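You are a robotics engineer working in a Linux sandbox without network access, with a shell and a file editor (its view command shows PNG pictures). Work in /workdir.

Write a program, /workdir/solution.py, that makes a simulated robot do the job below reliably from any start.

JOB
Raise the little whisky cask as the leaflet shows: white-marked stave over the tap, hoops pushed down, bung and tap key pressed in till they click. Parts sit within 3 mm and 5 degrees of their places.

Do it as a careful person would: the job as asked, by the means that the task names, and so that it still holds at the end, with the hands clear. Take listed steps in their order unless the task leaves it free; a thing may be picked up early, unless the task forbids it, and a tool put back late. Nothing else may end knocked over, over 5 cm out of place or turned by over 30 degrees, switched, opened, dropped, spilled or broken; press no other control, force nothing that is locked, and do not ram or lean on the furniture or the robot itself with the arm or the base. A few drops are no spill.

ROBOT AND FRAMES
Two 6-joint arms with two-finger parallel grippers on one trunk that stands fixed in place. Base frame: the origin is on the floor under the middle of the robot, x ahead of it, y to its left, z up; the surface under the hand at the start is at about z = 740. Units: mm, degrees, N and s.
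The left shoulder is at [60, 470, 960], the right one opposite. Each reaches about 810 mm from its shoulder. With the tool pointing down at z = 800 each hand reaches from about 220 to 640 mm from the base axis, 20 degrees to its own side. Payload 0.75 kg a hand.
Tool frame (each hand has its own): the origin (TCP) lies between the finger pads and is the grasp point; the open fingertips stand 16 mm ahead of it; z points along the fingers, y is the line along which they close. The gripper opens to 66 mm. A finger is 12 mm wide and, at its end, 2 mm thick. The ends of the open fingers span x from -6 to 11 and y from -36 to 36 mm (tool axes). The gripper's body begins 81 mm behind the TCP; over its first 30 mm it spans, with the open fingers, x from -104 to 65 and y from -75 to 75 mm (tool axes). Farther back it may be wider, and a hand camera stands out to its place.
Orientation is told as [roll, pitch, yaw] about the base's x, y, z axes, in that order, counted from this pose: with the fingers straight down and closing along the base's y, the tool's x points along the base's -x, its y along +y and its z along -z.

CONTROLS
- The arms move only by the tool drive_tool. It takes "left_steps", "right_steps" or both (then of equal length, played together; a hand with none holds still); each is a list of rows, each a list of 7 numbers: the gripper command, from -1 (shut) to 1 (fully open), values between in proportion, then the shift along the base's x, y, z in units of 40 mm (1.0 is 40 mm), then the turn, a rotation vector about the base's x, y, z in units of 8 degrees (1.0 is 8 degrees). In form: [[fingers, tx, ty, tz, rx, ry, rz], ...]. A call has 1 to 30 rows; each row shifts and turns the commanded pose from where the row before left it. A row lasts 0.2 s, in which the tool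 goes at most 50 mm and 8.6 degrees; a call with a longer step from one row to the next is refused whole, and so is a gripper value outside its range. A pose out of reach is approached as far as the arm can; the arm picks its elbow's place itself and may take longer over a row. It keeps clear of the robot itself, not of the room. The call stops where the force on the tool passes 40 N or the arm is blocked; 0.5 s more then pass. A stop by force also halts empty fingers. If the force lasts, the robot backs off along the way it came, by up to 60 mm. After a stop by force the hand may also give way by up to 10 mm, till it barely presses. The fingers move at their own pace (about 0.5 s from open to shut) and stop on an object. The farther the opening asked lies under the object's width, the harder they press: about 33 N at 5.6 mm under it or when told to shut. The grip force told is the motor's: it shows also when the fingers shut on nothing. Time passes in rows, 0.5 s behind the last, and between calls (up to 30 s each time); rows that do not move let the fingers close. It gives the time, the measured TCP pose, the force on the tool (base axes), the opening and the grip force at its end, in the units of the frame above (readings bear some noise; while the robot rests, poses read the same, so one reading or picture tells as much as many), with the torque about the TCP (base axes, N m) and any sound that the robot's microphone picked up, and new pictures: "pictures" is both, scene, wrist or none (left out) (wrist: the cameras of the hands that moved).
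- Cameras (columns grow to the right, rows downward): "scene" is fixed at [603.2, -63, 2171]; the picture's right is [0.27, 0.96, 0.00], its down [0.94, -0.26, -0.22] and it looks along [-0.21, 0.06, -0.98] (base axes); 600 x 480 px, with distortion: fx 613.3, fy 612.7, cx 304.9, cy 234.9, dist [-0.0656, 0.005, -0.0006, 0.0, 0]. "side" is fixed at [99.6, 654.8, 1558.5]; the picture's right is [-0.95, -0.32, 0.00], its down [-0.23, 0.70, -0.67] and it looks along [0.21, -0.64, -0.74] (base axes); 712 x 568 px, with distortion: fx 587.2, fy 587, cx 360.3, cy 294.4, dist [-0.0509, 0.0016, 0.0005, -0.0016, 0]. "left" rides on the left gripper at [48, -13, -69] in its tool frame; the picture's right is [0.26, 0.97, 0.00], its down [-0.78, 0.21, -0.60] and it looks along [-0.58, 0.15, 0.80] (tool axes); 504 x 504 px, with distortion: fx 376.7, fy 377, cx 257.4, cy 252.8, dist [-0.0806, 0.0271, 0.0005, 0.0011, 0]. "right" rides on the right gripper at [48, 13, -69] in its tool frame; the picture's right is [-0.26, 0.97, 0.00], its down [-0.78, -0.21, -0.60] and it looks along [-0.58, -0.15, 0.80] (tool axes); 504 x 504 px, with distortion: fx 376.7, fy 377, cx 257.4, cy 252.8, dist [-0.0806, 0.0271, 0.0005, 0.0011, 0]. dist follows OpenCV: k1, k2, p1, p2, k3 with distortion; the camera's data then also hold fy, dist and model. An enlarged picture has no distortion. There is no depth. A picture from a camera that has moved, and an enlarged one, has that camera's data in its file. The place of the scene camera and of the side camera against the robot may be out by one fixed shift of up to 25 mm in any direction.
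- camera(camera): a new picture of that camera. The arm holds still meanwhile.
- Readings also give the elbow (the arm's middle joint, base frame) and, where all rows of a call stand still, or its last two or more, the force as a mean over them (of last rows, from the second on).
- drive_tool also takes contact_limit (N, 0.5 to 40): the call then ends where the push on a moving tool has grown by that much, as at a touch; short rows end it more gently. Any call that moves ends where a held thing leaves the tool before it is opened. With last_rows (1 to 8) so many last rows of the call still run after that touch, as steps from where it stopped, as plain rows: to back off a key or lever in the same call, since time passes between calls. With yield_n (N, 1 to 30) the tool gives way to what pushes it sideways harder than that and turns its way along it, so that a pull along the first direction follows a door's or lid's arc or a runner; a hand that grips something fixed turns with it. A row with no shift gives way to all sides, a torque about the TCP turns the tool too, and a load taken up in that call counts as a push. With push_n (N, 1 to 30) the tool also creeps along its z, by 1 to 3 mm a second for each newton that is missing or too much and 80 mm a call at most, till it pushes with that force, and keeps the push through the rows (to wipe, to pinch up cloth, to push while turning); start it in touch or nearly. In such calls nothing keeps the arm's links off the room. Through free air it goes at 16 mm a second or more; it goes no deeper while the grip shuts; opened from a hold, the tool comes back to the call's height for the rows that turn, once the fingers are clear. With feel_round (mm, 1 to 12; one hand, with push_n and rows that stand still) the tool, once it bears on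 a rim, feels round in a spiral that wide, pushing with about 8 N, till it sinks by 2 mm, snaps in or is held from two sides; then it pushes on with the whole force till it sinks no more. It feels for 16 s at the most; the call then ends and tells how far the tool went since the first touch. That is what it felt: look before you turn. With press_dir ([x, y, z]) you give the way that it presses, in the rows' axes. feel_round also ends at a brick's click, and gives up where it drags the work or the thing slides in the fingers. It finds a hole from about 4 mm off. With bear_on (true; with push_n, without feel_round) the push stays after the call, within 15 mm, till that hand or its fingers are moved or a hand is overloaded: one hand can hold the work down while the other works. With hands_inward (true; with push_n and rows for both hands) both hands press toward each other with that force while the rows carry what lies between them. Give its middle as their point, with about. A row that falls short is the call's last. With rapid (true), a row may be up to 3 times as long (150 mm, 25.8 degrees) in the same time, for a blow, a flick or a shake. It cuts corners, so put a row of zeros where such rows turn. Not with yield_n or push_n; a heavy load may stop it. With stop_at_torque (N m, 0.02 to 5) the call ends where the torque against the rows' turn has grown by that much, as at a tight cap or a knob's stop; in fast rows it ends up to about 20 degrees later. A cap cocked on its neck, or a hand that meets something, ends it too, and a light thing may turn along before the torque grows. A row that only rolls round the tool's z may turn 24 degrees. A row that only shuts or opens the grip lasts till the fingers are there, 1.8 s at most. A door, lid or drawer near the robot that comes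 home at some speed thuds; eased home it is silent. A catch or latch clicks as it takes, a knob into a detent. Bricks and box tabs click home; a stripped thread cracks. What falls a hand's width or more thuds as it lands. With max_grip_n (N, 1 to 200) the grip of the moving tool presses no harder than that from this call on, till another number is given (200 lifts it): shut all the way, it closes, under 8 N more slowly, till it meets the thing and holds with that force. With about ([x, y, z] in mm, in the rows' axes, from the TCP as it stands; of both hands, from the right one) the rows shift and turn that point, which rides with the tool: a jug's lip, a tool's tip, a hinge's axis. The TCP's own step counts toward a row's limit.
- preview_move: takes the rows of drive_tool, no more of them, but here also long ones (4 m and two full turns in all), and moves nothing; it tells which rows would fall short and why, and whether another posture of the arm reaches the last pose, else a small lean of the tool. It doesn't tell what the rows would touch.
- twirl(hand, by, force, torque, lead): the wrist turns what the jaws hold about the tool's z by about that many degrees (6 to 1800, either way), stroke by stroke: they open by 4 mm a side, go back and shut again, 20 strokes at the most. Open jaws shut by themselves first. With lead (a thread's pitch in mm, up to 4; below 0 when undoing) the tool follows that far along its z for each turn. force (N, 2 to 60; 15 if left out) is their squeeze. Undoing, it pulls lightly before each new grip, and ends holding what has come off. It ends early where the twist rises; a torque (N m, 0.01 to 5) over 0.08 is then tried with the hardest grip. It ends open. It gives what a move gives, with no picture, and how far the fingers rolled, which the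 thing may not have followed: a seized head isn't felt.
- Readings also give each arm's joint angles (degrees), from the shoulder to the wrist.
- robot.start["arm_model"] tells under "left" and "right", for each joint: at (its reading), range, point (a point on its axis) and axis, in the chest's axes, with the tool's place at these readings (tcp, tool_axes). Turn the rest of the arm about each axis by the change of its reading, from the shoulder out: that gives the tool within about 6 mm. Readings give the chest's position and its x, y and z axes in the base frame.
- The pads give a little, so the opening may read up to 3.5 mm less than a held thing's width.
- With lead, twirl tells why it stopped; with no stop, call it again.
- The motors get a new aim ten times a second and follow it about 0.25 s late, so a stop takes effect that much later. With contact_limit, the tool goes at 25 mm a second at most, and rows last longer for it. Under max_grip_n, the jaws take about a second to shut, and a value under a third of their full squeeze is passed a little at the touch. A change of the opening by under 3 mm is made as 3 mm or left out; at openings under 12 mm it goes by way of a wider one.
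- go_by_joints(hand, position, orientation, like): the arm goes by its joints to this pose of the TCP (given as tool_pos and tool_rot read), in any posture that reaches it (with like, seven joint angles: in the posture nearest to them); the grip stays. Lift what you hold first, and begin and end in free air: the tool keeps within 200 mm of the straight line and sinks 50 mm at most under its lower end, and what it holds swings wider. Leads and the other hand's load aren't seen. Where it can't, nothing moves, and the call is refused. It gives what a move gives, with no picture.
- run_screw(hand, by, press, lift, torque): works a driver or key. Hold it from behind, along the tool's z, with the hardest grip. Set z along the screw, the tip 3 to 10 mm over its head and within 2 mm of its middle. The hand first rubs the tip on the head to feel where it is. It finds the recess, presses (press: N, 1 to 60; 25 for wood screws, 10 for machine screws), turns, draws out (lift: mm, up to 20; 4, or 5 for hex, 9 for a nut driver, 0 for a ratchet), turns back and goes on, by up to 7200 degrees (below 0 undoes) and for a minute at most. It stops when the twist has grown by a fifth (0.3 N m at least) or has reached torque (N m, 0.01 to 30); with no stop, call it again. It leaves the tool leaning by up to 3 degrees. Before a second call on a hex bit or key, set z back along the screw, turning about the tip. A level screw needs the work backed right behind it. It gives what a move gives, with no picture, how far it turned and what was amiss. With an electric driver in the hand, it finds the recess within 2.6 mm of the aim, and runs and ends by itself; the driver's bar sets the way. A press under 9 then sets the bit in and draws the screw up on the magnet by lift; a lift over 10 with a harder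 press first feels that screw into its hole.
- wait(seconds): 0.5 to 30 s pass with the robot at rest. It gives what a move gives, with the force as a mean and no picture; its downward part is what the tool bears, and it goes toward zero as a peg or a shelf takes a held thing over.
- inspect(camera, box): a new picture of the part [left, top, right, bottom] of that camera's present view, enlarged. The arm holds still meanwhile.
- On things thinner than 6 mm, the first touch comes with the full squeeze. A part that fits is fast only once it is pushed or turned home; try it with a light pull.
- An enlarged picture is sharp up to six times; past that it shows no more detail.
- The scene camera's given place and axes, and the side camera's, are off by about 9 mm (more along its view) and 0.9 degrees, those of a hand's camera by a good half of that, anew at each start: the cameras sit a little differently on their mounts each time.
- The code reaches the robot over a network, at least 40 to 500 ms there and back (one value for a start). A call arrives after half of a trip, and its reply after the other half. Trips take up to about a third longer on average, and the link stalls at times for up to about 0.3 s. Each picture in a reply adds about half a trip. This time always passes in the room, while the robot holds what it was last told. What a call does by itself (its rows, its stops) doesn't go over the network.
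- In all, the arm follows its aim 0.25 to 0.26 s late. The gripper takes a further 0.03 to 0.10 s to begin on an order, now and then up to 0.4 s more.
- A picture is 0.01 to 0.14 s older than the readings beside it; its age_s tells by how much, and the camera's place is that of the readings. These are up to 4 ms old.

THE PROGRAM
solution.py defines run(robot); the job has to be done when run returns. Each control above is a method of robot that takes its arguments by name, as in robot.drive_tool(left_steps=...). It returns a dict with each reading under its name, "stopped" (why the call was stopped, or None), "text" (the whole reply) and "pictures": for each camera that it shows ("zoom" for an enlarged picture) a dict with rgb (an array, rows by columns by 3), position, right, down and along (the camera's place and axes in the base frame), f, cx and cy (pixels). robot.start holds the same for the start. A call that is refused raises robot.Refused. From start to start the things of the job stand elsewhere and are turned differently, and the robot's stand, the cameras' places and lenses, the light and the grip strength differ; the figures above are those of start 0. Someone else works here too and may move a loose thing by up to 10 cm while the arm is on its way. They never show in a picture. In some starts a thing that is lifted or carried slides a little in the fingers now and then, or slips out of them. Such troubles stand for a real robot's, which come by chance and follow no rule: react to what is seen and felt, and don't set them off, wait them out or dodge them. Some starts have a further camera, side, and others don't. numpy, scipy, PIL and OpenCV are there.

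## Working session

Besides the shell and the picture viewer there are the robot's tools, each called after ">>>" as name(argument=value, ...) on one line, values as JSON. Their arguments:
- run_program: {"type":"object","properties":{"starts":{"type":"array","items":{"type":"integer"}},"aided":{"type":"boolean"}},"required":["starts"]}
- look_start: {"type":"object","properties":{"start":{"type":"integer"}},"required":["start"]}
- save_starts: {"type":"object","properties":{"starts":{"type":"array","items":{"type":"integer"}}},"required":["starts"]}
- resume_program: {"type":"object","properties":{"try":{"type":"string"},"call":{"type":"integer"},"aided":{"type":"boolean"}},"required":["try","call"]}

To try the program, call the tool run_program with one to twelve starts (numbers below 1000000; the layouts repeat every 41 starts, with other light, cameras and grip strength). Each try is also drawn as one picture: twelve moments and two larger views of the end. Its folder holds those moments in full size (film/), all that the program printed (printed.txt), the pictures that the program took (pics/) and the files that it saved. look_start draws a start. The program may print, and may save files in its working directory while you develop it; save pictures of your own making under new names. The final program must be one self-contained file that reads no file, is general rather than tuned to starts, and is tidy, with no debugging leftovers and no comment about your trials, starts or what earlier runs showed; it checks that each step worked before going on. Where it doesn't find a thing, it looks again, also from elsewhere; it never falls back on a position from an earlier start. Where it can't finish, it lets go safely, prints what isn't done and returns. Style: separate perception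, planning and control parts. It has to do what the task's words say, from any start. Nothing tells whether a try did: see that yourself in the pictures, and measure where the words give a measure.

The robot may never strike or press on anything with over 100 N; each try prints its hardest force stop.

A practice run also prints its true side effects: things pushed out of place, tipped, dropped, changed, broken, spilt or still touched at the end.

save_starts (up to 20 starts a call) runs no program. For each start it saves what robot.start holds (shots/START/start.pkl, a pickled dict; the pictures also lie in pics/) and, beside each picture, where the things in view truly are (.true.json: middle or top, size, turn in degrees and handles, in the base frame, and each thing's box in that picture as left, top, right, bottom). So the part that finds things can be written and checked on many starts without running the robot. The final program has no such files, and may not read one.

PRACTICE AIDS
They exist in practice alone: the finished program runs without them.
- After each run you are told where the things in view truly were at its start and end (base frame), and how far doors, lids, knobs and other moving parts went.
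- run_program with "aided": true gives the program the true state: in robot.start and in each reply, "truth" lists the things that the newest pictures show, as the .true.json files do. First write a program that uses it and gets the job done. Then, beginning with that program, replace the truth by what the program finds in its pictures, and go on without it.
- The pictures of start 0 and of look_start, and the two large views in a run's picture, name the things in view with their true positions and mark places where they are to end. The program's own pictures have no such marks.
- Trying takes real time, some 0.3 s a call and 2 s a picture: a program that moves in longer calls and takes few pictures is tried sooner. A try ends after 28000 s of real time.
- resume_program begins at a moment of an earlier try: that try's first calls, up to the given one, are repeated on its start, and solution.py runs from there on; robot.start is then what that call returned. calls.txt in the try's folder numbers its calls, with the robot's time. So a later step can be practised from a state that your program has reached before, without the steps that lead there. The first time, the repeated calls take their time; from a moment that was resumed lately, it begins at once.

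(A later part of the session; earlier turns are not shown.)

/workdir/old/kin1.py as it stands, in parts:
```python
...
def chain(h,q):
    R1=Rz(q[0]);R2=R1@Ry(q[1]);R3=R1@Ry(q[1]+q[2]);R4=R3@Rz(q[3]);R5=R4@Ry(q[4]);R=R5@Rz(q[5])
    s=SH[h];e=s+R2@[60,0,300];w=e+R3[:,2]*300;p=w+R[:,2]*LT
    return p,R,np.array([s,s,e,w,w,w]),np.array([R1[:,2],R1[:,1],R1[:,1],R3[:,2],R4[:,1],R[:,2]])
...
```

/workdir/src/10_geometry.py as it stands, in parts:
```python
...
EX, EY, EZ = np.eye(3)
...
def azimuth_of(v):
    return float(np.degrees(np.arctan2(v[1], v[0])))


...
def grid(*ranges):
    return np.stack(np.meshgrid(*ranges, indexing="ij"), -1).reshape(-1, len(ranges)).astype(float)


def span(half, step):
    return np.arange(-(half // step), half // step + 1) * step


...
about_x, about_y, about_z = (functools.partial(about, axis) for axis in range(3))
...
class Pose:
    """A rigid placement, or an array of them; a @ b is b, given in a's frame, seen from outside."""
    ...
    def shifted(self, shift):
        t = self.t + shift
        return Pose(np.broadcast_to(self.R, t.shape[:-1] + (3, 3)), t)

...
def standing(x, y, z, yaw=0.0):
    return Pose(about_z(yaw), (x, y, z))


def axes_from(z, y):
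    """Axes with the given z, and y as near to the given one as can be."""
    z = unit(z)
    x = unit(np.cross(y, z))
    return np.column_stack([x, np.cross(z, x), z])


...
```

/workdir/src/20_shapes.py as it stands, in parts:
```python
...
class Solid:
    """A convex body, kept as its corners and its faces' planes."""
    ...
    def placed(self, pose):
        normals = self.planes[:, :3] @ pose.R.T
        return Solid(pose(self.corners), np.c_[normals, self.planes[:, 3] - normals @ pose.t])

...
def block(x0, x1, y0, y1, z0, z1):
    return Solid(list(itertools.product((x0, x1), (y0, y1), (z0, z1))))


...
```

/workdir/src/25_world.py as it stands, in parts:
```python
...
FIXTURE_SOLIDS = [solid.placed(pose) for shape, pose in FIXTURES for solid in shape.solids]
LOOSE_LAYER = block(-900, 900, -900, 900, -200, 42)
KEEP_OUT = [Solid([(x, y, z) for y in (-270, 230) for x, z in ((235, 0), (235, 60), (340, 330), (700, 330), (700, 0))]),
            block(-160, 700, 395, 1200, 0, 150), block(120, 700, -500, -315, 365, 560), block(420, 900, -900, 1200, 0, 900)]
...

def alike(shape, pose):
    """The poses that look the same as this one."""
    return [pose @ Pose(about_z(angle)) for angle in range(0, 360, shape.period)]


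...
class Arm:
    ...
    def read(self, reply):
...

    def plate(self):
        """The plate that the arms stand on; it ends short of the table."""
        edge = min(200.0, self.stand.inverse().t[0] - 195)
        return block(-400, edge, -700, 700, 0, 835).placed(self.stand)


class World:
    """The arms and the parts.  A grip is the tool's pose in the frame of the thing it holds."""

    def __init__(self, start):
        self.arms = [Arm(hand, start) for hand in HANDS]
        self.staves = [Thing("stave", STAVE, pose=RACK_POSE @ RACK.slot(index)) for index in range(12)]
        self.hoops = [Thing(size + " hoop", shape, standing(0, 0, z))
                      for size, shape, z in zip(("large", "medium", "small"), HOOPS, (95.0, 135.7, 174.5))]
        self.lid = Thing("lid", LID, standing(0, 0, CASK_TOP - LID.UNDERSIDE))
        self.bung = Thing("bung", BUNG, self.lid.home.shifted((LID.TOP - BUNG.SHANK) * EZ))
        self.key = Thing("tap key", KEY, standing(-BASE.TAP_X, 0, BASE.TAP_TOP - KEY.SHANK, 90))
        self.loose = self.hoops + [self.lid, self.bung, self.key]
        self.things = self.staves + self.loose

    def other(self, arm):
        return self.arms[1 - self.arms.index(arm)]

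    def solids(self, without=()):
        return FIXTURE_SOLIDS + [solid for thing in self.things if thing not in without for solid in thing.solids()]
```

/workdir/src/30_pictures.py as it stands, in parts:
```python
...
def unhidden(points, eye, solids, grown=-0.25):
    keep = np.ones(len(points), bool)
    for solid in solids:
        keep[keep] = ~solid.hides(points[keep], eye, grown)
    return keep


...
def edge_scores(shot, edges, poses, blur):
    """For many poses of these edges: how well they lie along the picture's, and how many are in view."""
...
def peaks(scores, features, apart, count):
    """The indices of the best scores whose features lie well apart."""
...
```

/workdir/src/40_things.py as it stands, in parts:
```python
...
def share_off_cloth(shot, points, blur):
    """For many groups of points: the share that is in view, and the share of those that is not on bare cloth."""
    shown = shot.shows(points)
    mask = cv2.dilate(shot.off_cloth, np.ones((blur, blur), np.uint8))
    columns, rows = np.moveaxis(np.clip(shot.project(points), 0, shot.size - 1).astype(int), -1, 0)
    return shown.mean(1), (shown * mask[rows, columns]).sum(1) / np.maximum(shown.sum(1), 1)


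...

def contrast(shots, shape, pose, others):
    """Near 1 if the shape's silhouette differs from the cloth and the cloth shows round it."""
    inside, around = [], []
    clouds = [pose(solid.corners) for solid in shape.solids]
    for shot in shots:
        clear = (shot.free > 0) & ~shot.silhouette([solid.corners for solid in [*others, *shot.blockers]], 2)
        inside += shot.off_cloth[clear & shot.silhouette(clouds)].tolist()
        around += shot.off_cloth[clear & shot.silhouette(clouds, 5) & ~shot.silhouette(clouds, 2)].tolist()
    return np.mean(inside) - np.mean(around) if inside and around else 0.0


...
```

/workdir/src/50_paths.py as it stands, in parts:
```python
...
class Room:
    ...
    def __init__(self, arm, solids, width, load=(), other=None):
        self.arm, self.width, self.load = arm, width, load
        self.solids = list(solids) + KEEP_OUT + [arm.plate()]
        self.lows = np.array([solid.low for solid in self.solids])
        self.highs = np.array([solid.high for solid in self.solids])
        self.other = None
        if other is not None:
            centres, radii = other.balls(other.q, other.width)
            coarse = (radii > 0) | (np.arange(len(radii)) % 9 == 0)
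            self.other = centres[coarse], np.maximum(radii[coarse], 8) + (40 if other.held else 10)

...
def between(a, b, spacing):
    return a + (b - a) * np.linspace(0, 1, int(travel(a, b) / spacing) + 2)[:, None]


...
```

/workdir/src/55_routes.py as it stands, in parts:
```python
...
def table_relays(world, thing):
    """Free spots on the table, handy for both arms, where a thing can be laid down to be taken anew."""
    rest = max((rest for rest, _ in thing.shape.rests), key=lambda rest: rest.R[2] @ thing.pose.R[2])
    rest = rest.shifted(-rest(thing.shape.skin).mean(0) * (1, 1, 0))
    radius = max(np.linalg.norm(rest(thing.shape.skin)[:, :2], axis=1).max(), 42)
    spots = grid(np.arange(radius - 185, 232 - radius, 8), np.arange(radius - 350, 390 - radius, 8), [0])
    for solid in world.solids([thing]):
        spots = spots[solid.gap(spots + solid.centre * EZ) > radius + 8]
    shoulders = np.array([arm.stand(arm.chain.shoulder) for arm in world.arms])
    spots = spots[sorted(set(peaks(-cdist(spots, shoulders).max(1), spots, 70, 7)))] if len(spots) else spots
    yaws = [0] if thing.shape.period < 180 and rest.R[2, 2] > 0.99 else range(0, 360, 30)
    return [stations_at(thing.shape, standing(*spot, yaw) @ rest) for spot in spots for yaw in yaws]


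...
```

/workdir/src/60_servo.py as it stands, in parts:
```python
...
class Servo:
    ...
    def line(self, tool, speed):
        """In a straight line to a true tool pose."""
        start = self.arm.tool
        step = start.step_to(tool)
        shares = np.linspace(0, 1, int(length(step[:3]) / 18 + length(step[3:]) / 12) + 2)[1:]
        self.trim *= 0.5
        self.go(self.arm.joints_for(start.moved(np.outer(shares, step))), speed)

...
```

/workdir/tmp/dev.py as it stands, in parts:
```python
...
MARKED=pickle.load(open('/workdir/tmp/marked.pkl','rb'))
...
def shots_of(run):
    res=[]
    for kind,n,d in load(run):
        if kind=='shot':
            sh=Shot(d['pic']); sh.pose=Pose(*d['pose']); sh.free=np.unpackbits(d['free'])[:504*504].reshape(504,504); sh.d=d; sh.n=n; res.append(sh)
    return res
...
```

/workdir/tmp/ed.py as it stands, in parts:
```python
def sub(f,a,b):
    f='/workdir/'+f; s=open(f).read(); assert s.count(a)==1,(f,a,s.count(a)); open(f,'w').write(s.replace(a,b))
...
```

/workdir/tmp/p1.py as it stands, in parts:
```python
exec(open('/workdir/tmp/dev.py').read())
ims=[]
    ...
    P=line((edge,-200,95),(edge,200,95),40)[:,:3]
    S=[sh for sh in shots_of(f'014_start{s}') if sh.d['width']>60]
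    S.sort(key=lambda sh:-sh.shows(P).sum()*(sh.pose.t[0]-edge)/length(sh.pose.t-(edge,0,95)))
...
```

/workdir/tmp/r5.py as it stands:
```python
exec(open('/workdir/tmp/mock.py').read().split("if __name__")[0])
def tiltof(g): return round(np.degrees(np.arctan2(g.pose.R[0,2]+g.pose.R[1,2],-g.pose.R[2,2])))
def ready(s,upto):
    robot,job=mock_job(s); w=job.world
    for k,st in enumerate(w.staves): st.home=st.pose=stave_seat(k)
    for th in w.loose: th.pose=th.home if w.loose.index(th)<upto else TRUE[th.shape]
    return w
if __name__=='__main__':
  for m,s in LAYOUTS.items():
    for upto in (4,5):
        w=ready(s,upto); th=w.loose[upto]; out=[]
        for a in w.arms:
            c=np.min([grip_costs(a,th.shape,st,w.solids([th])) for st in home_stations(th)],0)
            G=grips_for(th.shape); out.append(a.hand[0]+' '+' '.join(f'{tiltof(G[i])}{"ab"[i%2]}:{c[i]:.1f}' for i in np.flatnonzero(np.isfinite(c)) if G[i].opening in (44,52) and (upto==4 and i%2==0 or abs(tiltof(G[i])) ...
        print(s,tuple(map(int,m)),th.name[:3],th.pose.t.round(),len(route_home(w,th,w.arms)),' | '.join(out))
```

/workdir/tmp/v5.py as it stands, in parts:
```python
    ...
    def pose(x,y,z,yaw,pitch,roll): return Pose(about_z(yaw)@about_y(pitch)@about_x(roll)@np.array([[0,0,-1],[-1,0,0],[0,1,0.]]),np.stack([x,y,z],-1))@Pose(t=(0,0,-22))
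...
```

View /workdir/tmp/a.png

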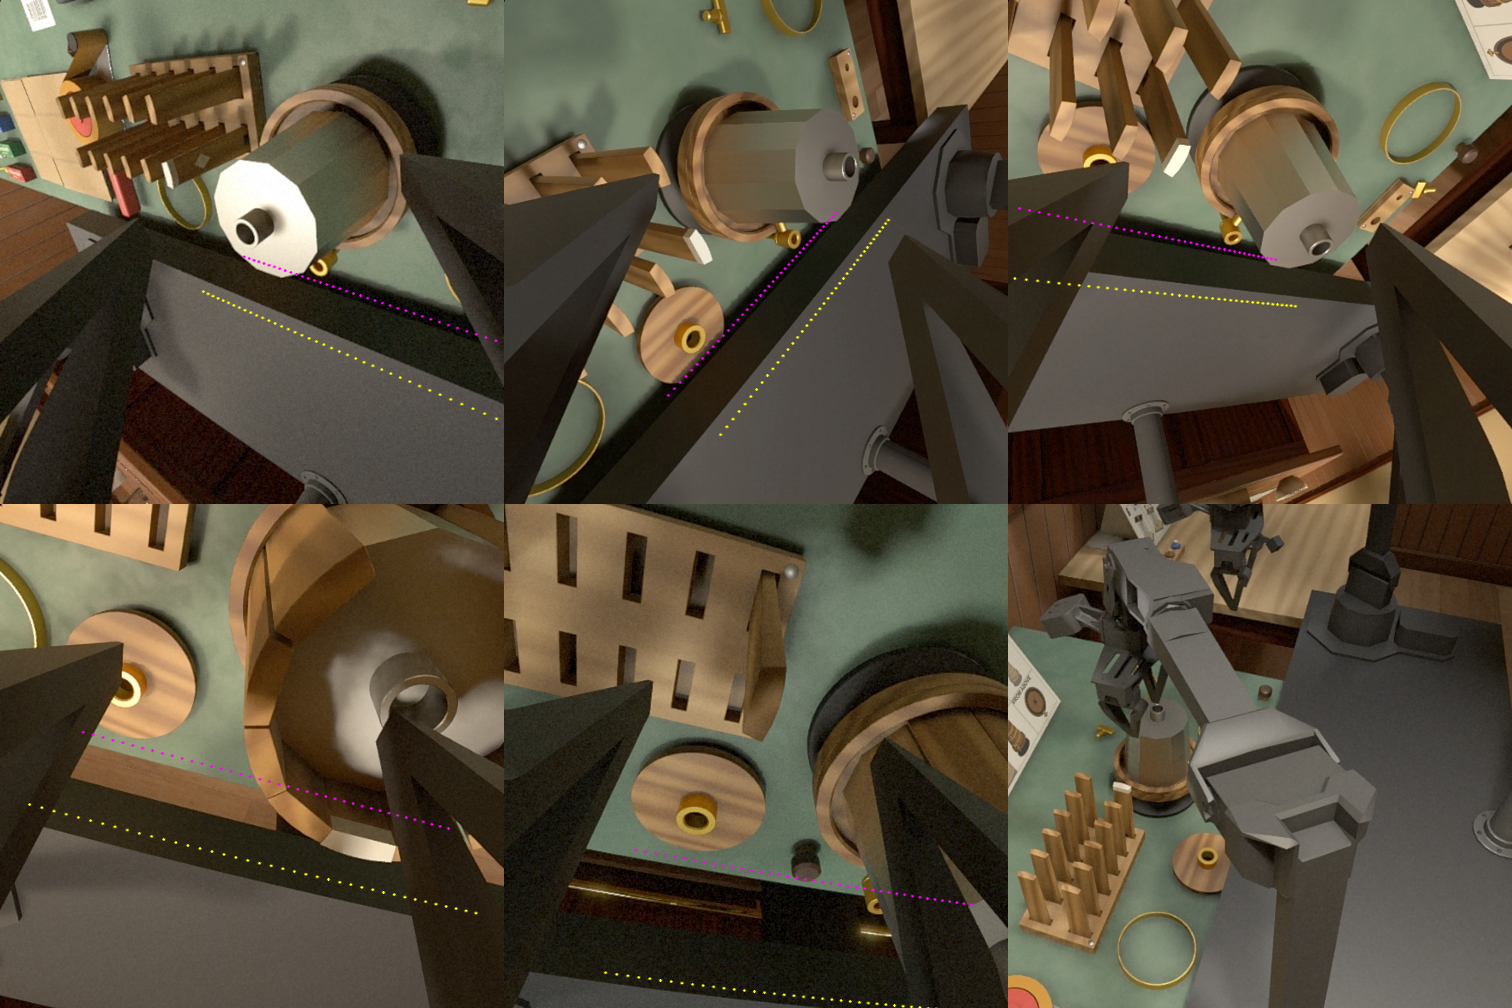

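```bash
cd /workdir; cat > tmp/p2.py <<'EOF'
exec(open('/workdir/tmp/dev.py').read())
for ss in ((0,),(4,),(1,),(32,),(3,),(14,21,7)):
    xs,zs=np.arange(130,230,1.),np.arange(0,130,1.); G=grid(xs,[0],zs); tot=np.zeros(len(G)); n=np.zeros(len(G))
    for s in ss:
        cx=MARKED[s][0]-11
        for sh in shots_of(f'014_start{s}'):
            if sh.d['width']<60 or not sh.d['ok']: continue
            a,b=edge_scores(sh,line((-cx,-300,0),(-cx,300,0),60),Pose().shifted(G),1.0); tot+=a; n+=b
    sc=tot/np.maximum(n,50); print(ss,[(G[k][[0,2]].tolist(),sc[k].round(2)) for k in peaks(sc,G,12,4)])
EOF
timeout 500 python3 tmp/p2.py
```

```text
(0,) [([177.0, 95.0], np.float64(0.87)), ([177.0, 31.0], np.float64(0.71)), ([185.0, 0.0], np.float64(0.65)), ([190.0, 11.0], np.float64(0.6))]
(4,) [([177.0, 95.0], np.float64(0.87)), ([185.0, 0.0], np.float64(0.72)), ([191.0, 11.0], np.float64(0.68)), ([176.0, 30.0], np.float64(0.66))]
(1,) [([177.0, 95.0], np.float64(0.86)), ([186.0, 2.0], np.float64(0.72)), ([177.0, 31.0], np.float64(0.7)), ([191.0, 13.0], np.float64(0.59))]
(32,) [([177.0, 95.0], np.float64(0.88)), ([190.0, 9.0], np.float64(0.78)), ([182.0, 0.0], np.float64(0.72)), ([177.0, 31.0], np.float64(0.66))]
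(3,) [([177.0, 96.0], np.float64(0.88)), ([196.0, 0.0], np.float64(0.83)), ([176.0, 31.0], np.float64(0.8)), ([186.0, 104.0], np.float64(0.61))]
(14, 21, 7) [([177.0, 95.0], np.float64(0.88)), ([167.0, 88.0], np.float64(0.69)), ([176.0, 31.0], np.float64(0.67)), ([196.0, 108.0], np.float64(0.64))]
```

```bash
cd /workdir
python3 - <<'EOF'
exec(open('/workdir/tmp/ed.py').read())
sub('src/40_things.py','''def contrast(''','''def find_leaflet(shots):
    """The pose of the leaflet's foot, from where the cloth ends; None if that is not clear."""
    half = LEAFLET_WIDTH / 2
    paper = line((5, -half, 0), (5, half, 0), 24)[:, :3]
    cloth = np.vstack([paper[1::2] - 10 * EX, grid([5], np.outer((-1, 1), half + np.array([8, 22, 36])).ravel(), [0])])
    area, votes = grid(np.arange(150, 370, 2), np.arange(-450, 450, 2), [0]), 0
    for shot in shots:
        shown, filled = share_off_cloth(shot, area[:, None], 1)
        votes = votes + np.array([shown, shown * (1 - filled)]) * unhidden(area, shot.pose.t, shot.blockers)
    covered = np.where(votes[0] > 0, np.where(votes[1] > 0.3 * votes[0], -1, 1), 0).reshape(110, 450)
    x, y, yaw = grid(np.arange(200, 315, 3), span(180, 8), span(9, 0.75)).T
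    poses = Pose(about_z(yaw), np.c_[x, y, 0 * x])
    on_paper, on_cloth = (covered[tuple(((poses(points)[..., :2] - (150, -450)) // 2).astype(int).T)].mean(0) for points in (paper, cloth))
    scores = on_paper - on_cloth
    return poses[scores.argmax()] if scores.max() > 1.2 else None


def contrast(''')
f='src/25_world.py'
between(f,'KEEP_OUT = [','LIMB =','''KEEP_OUT = [block(-160, 700, 395, 1200, 0, 150), block(120, 700, -500, -315, 365, 560), block(420, 900, -900, 1200, 0, 900)]
PLATE = block(-500, 117, -700, 700, -400, -125)
LEAFLET_WIDTH = 425.0
''')
between(f,'    def plate(self):','class World','\n')
sub(f,'''def alike(''','''def leaflet_solid(width):
    return Solid([(x, y, z) for y in (-width / 2, width / 2) for x, z in ((-6, 0), (100, 330), (300, 330), (300, 0))])


def alike(''')
sub(f,'''        self.things = self.staves + self.loose
''','''        self.things = self.staves + self.loose
        self.leaflet = leaflet_solid(720).placed(standing(215, 0, 0))
''')
between(f,'    def solids(self, without=()):',None,'''    def shoulders(self):
        return np.array([arm.stand(arm.chain.shoulder) for arm in self.arms])

    def solids(self, without=()):
        left, right = self.shoulders()
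        plate = PLATE.placed(Pose(axes_from(EZ, left - right), (left + right) / 2))
        parts = [solid for thing in self.things if thing not in without for solid in thing.solids()]
        return FIXTURE_SOLIDS + [plate, self.leaflet] + parts


''')
sub('src/50_paths.py',' + KEEP_OUT + [arm.plate()]',' + KEEP_OUT')
sub('src/55_routes.py','''    shoulders = np.array([arm.stand(arm.chain.shoulder) for arm in world.arms])
''','')
sub('src/55_routes.py','cdist(spots, shoulders)','cdist(spots, world.shoulders())')
EOF
cat > tmp/p3.py <<'EOF'
exec(open('/workdir/tmp/dev.py').read())
for s in (0,32,4,21,14,7,1,3):
    S=[sh for sh in shots_of(f'014_start{s}') if sh.d['ok'] and sh.d['width']>60]; t=time.time(); p=find_leaflet([sh for sh in S if sh.pose.t[2]>300][:9]); t=time.time()-t
    if p is None: print(s,None); continue
    a,y=grid(np.arange(0,50,.5),span(240,1)).T; tot=0; n=0; G=grid(np.arange(0,250,1.),[0],np.arange(150,350,1.)); t2=0;n2=0
    for sh in S:
        u,v=edge_scores(sh,line((0,0,0),(0,0,280),30),p@Pose(about_y(a),np.outer(y,EY)),1.5); tot+=u; n+=v
    sc=tot/np.maximum(n,60)
    print(s,round(t,1),p.t,round(azimuth_of(p.R[:,0]),1),[(float(a[k]),float(y[k]),float(sc[k].round(2))) for k in peaks(sc,y[:,None],40,3)])
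EOF
timeout 570 python3 tmp/p3.py
```

```text
0 None
32 None
4 None
21 None
14 None
7 None
1 None
3 None
```

```bash
cd /workdir; ls; ls src; wc -l src/*; cat build.sh
```

```text
__pycache__
build.sh
old
pics
runs
shots
solution.py
src
start0
tmp
10_geometry.py
20_shapes.py
25_world.py
30_pictures.py
35_calibration.py
40_things.py
50_paths.py
55_routes.py
57_views.py
60_servo.py
65_hands.py
67_lookout.py
70_job.py
dev_trace.py
   209 src/10_geometry.py
   289 src/20_shapes.py
   157 src/25_world.py
   292 src/30_pictures.py
   109 src/35_calibration.py
   185 src/40_things.py
    96 src/50_paths.py
   217 src/55_routes.py
    55 src/57_views.py
   147 src/60_servo.py
   191 src/65_hands.py
   122 src/67_lookout.py
   172 src/70_job.py
    88 src/dev_trace.py
  2329 total
#!/bin/bash
# ./build.sh [dev]
cd /workdir; cat src/[0-9]*.py > solution.py
if [ "$1" = dev ]; then cat src/dev_trace.py >> solution.py; fi
python3 -m py_compile solution.py && wc -l solution.py
```

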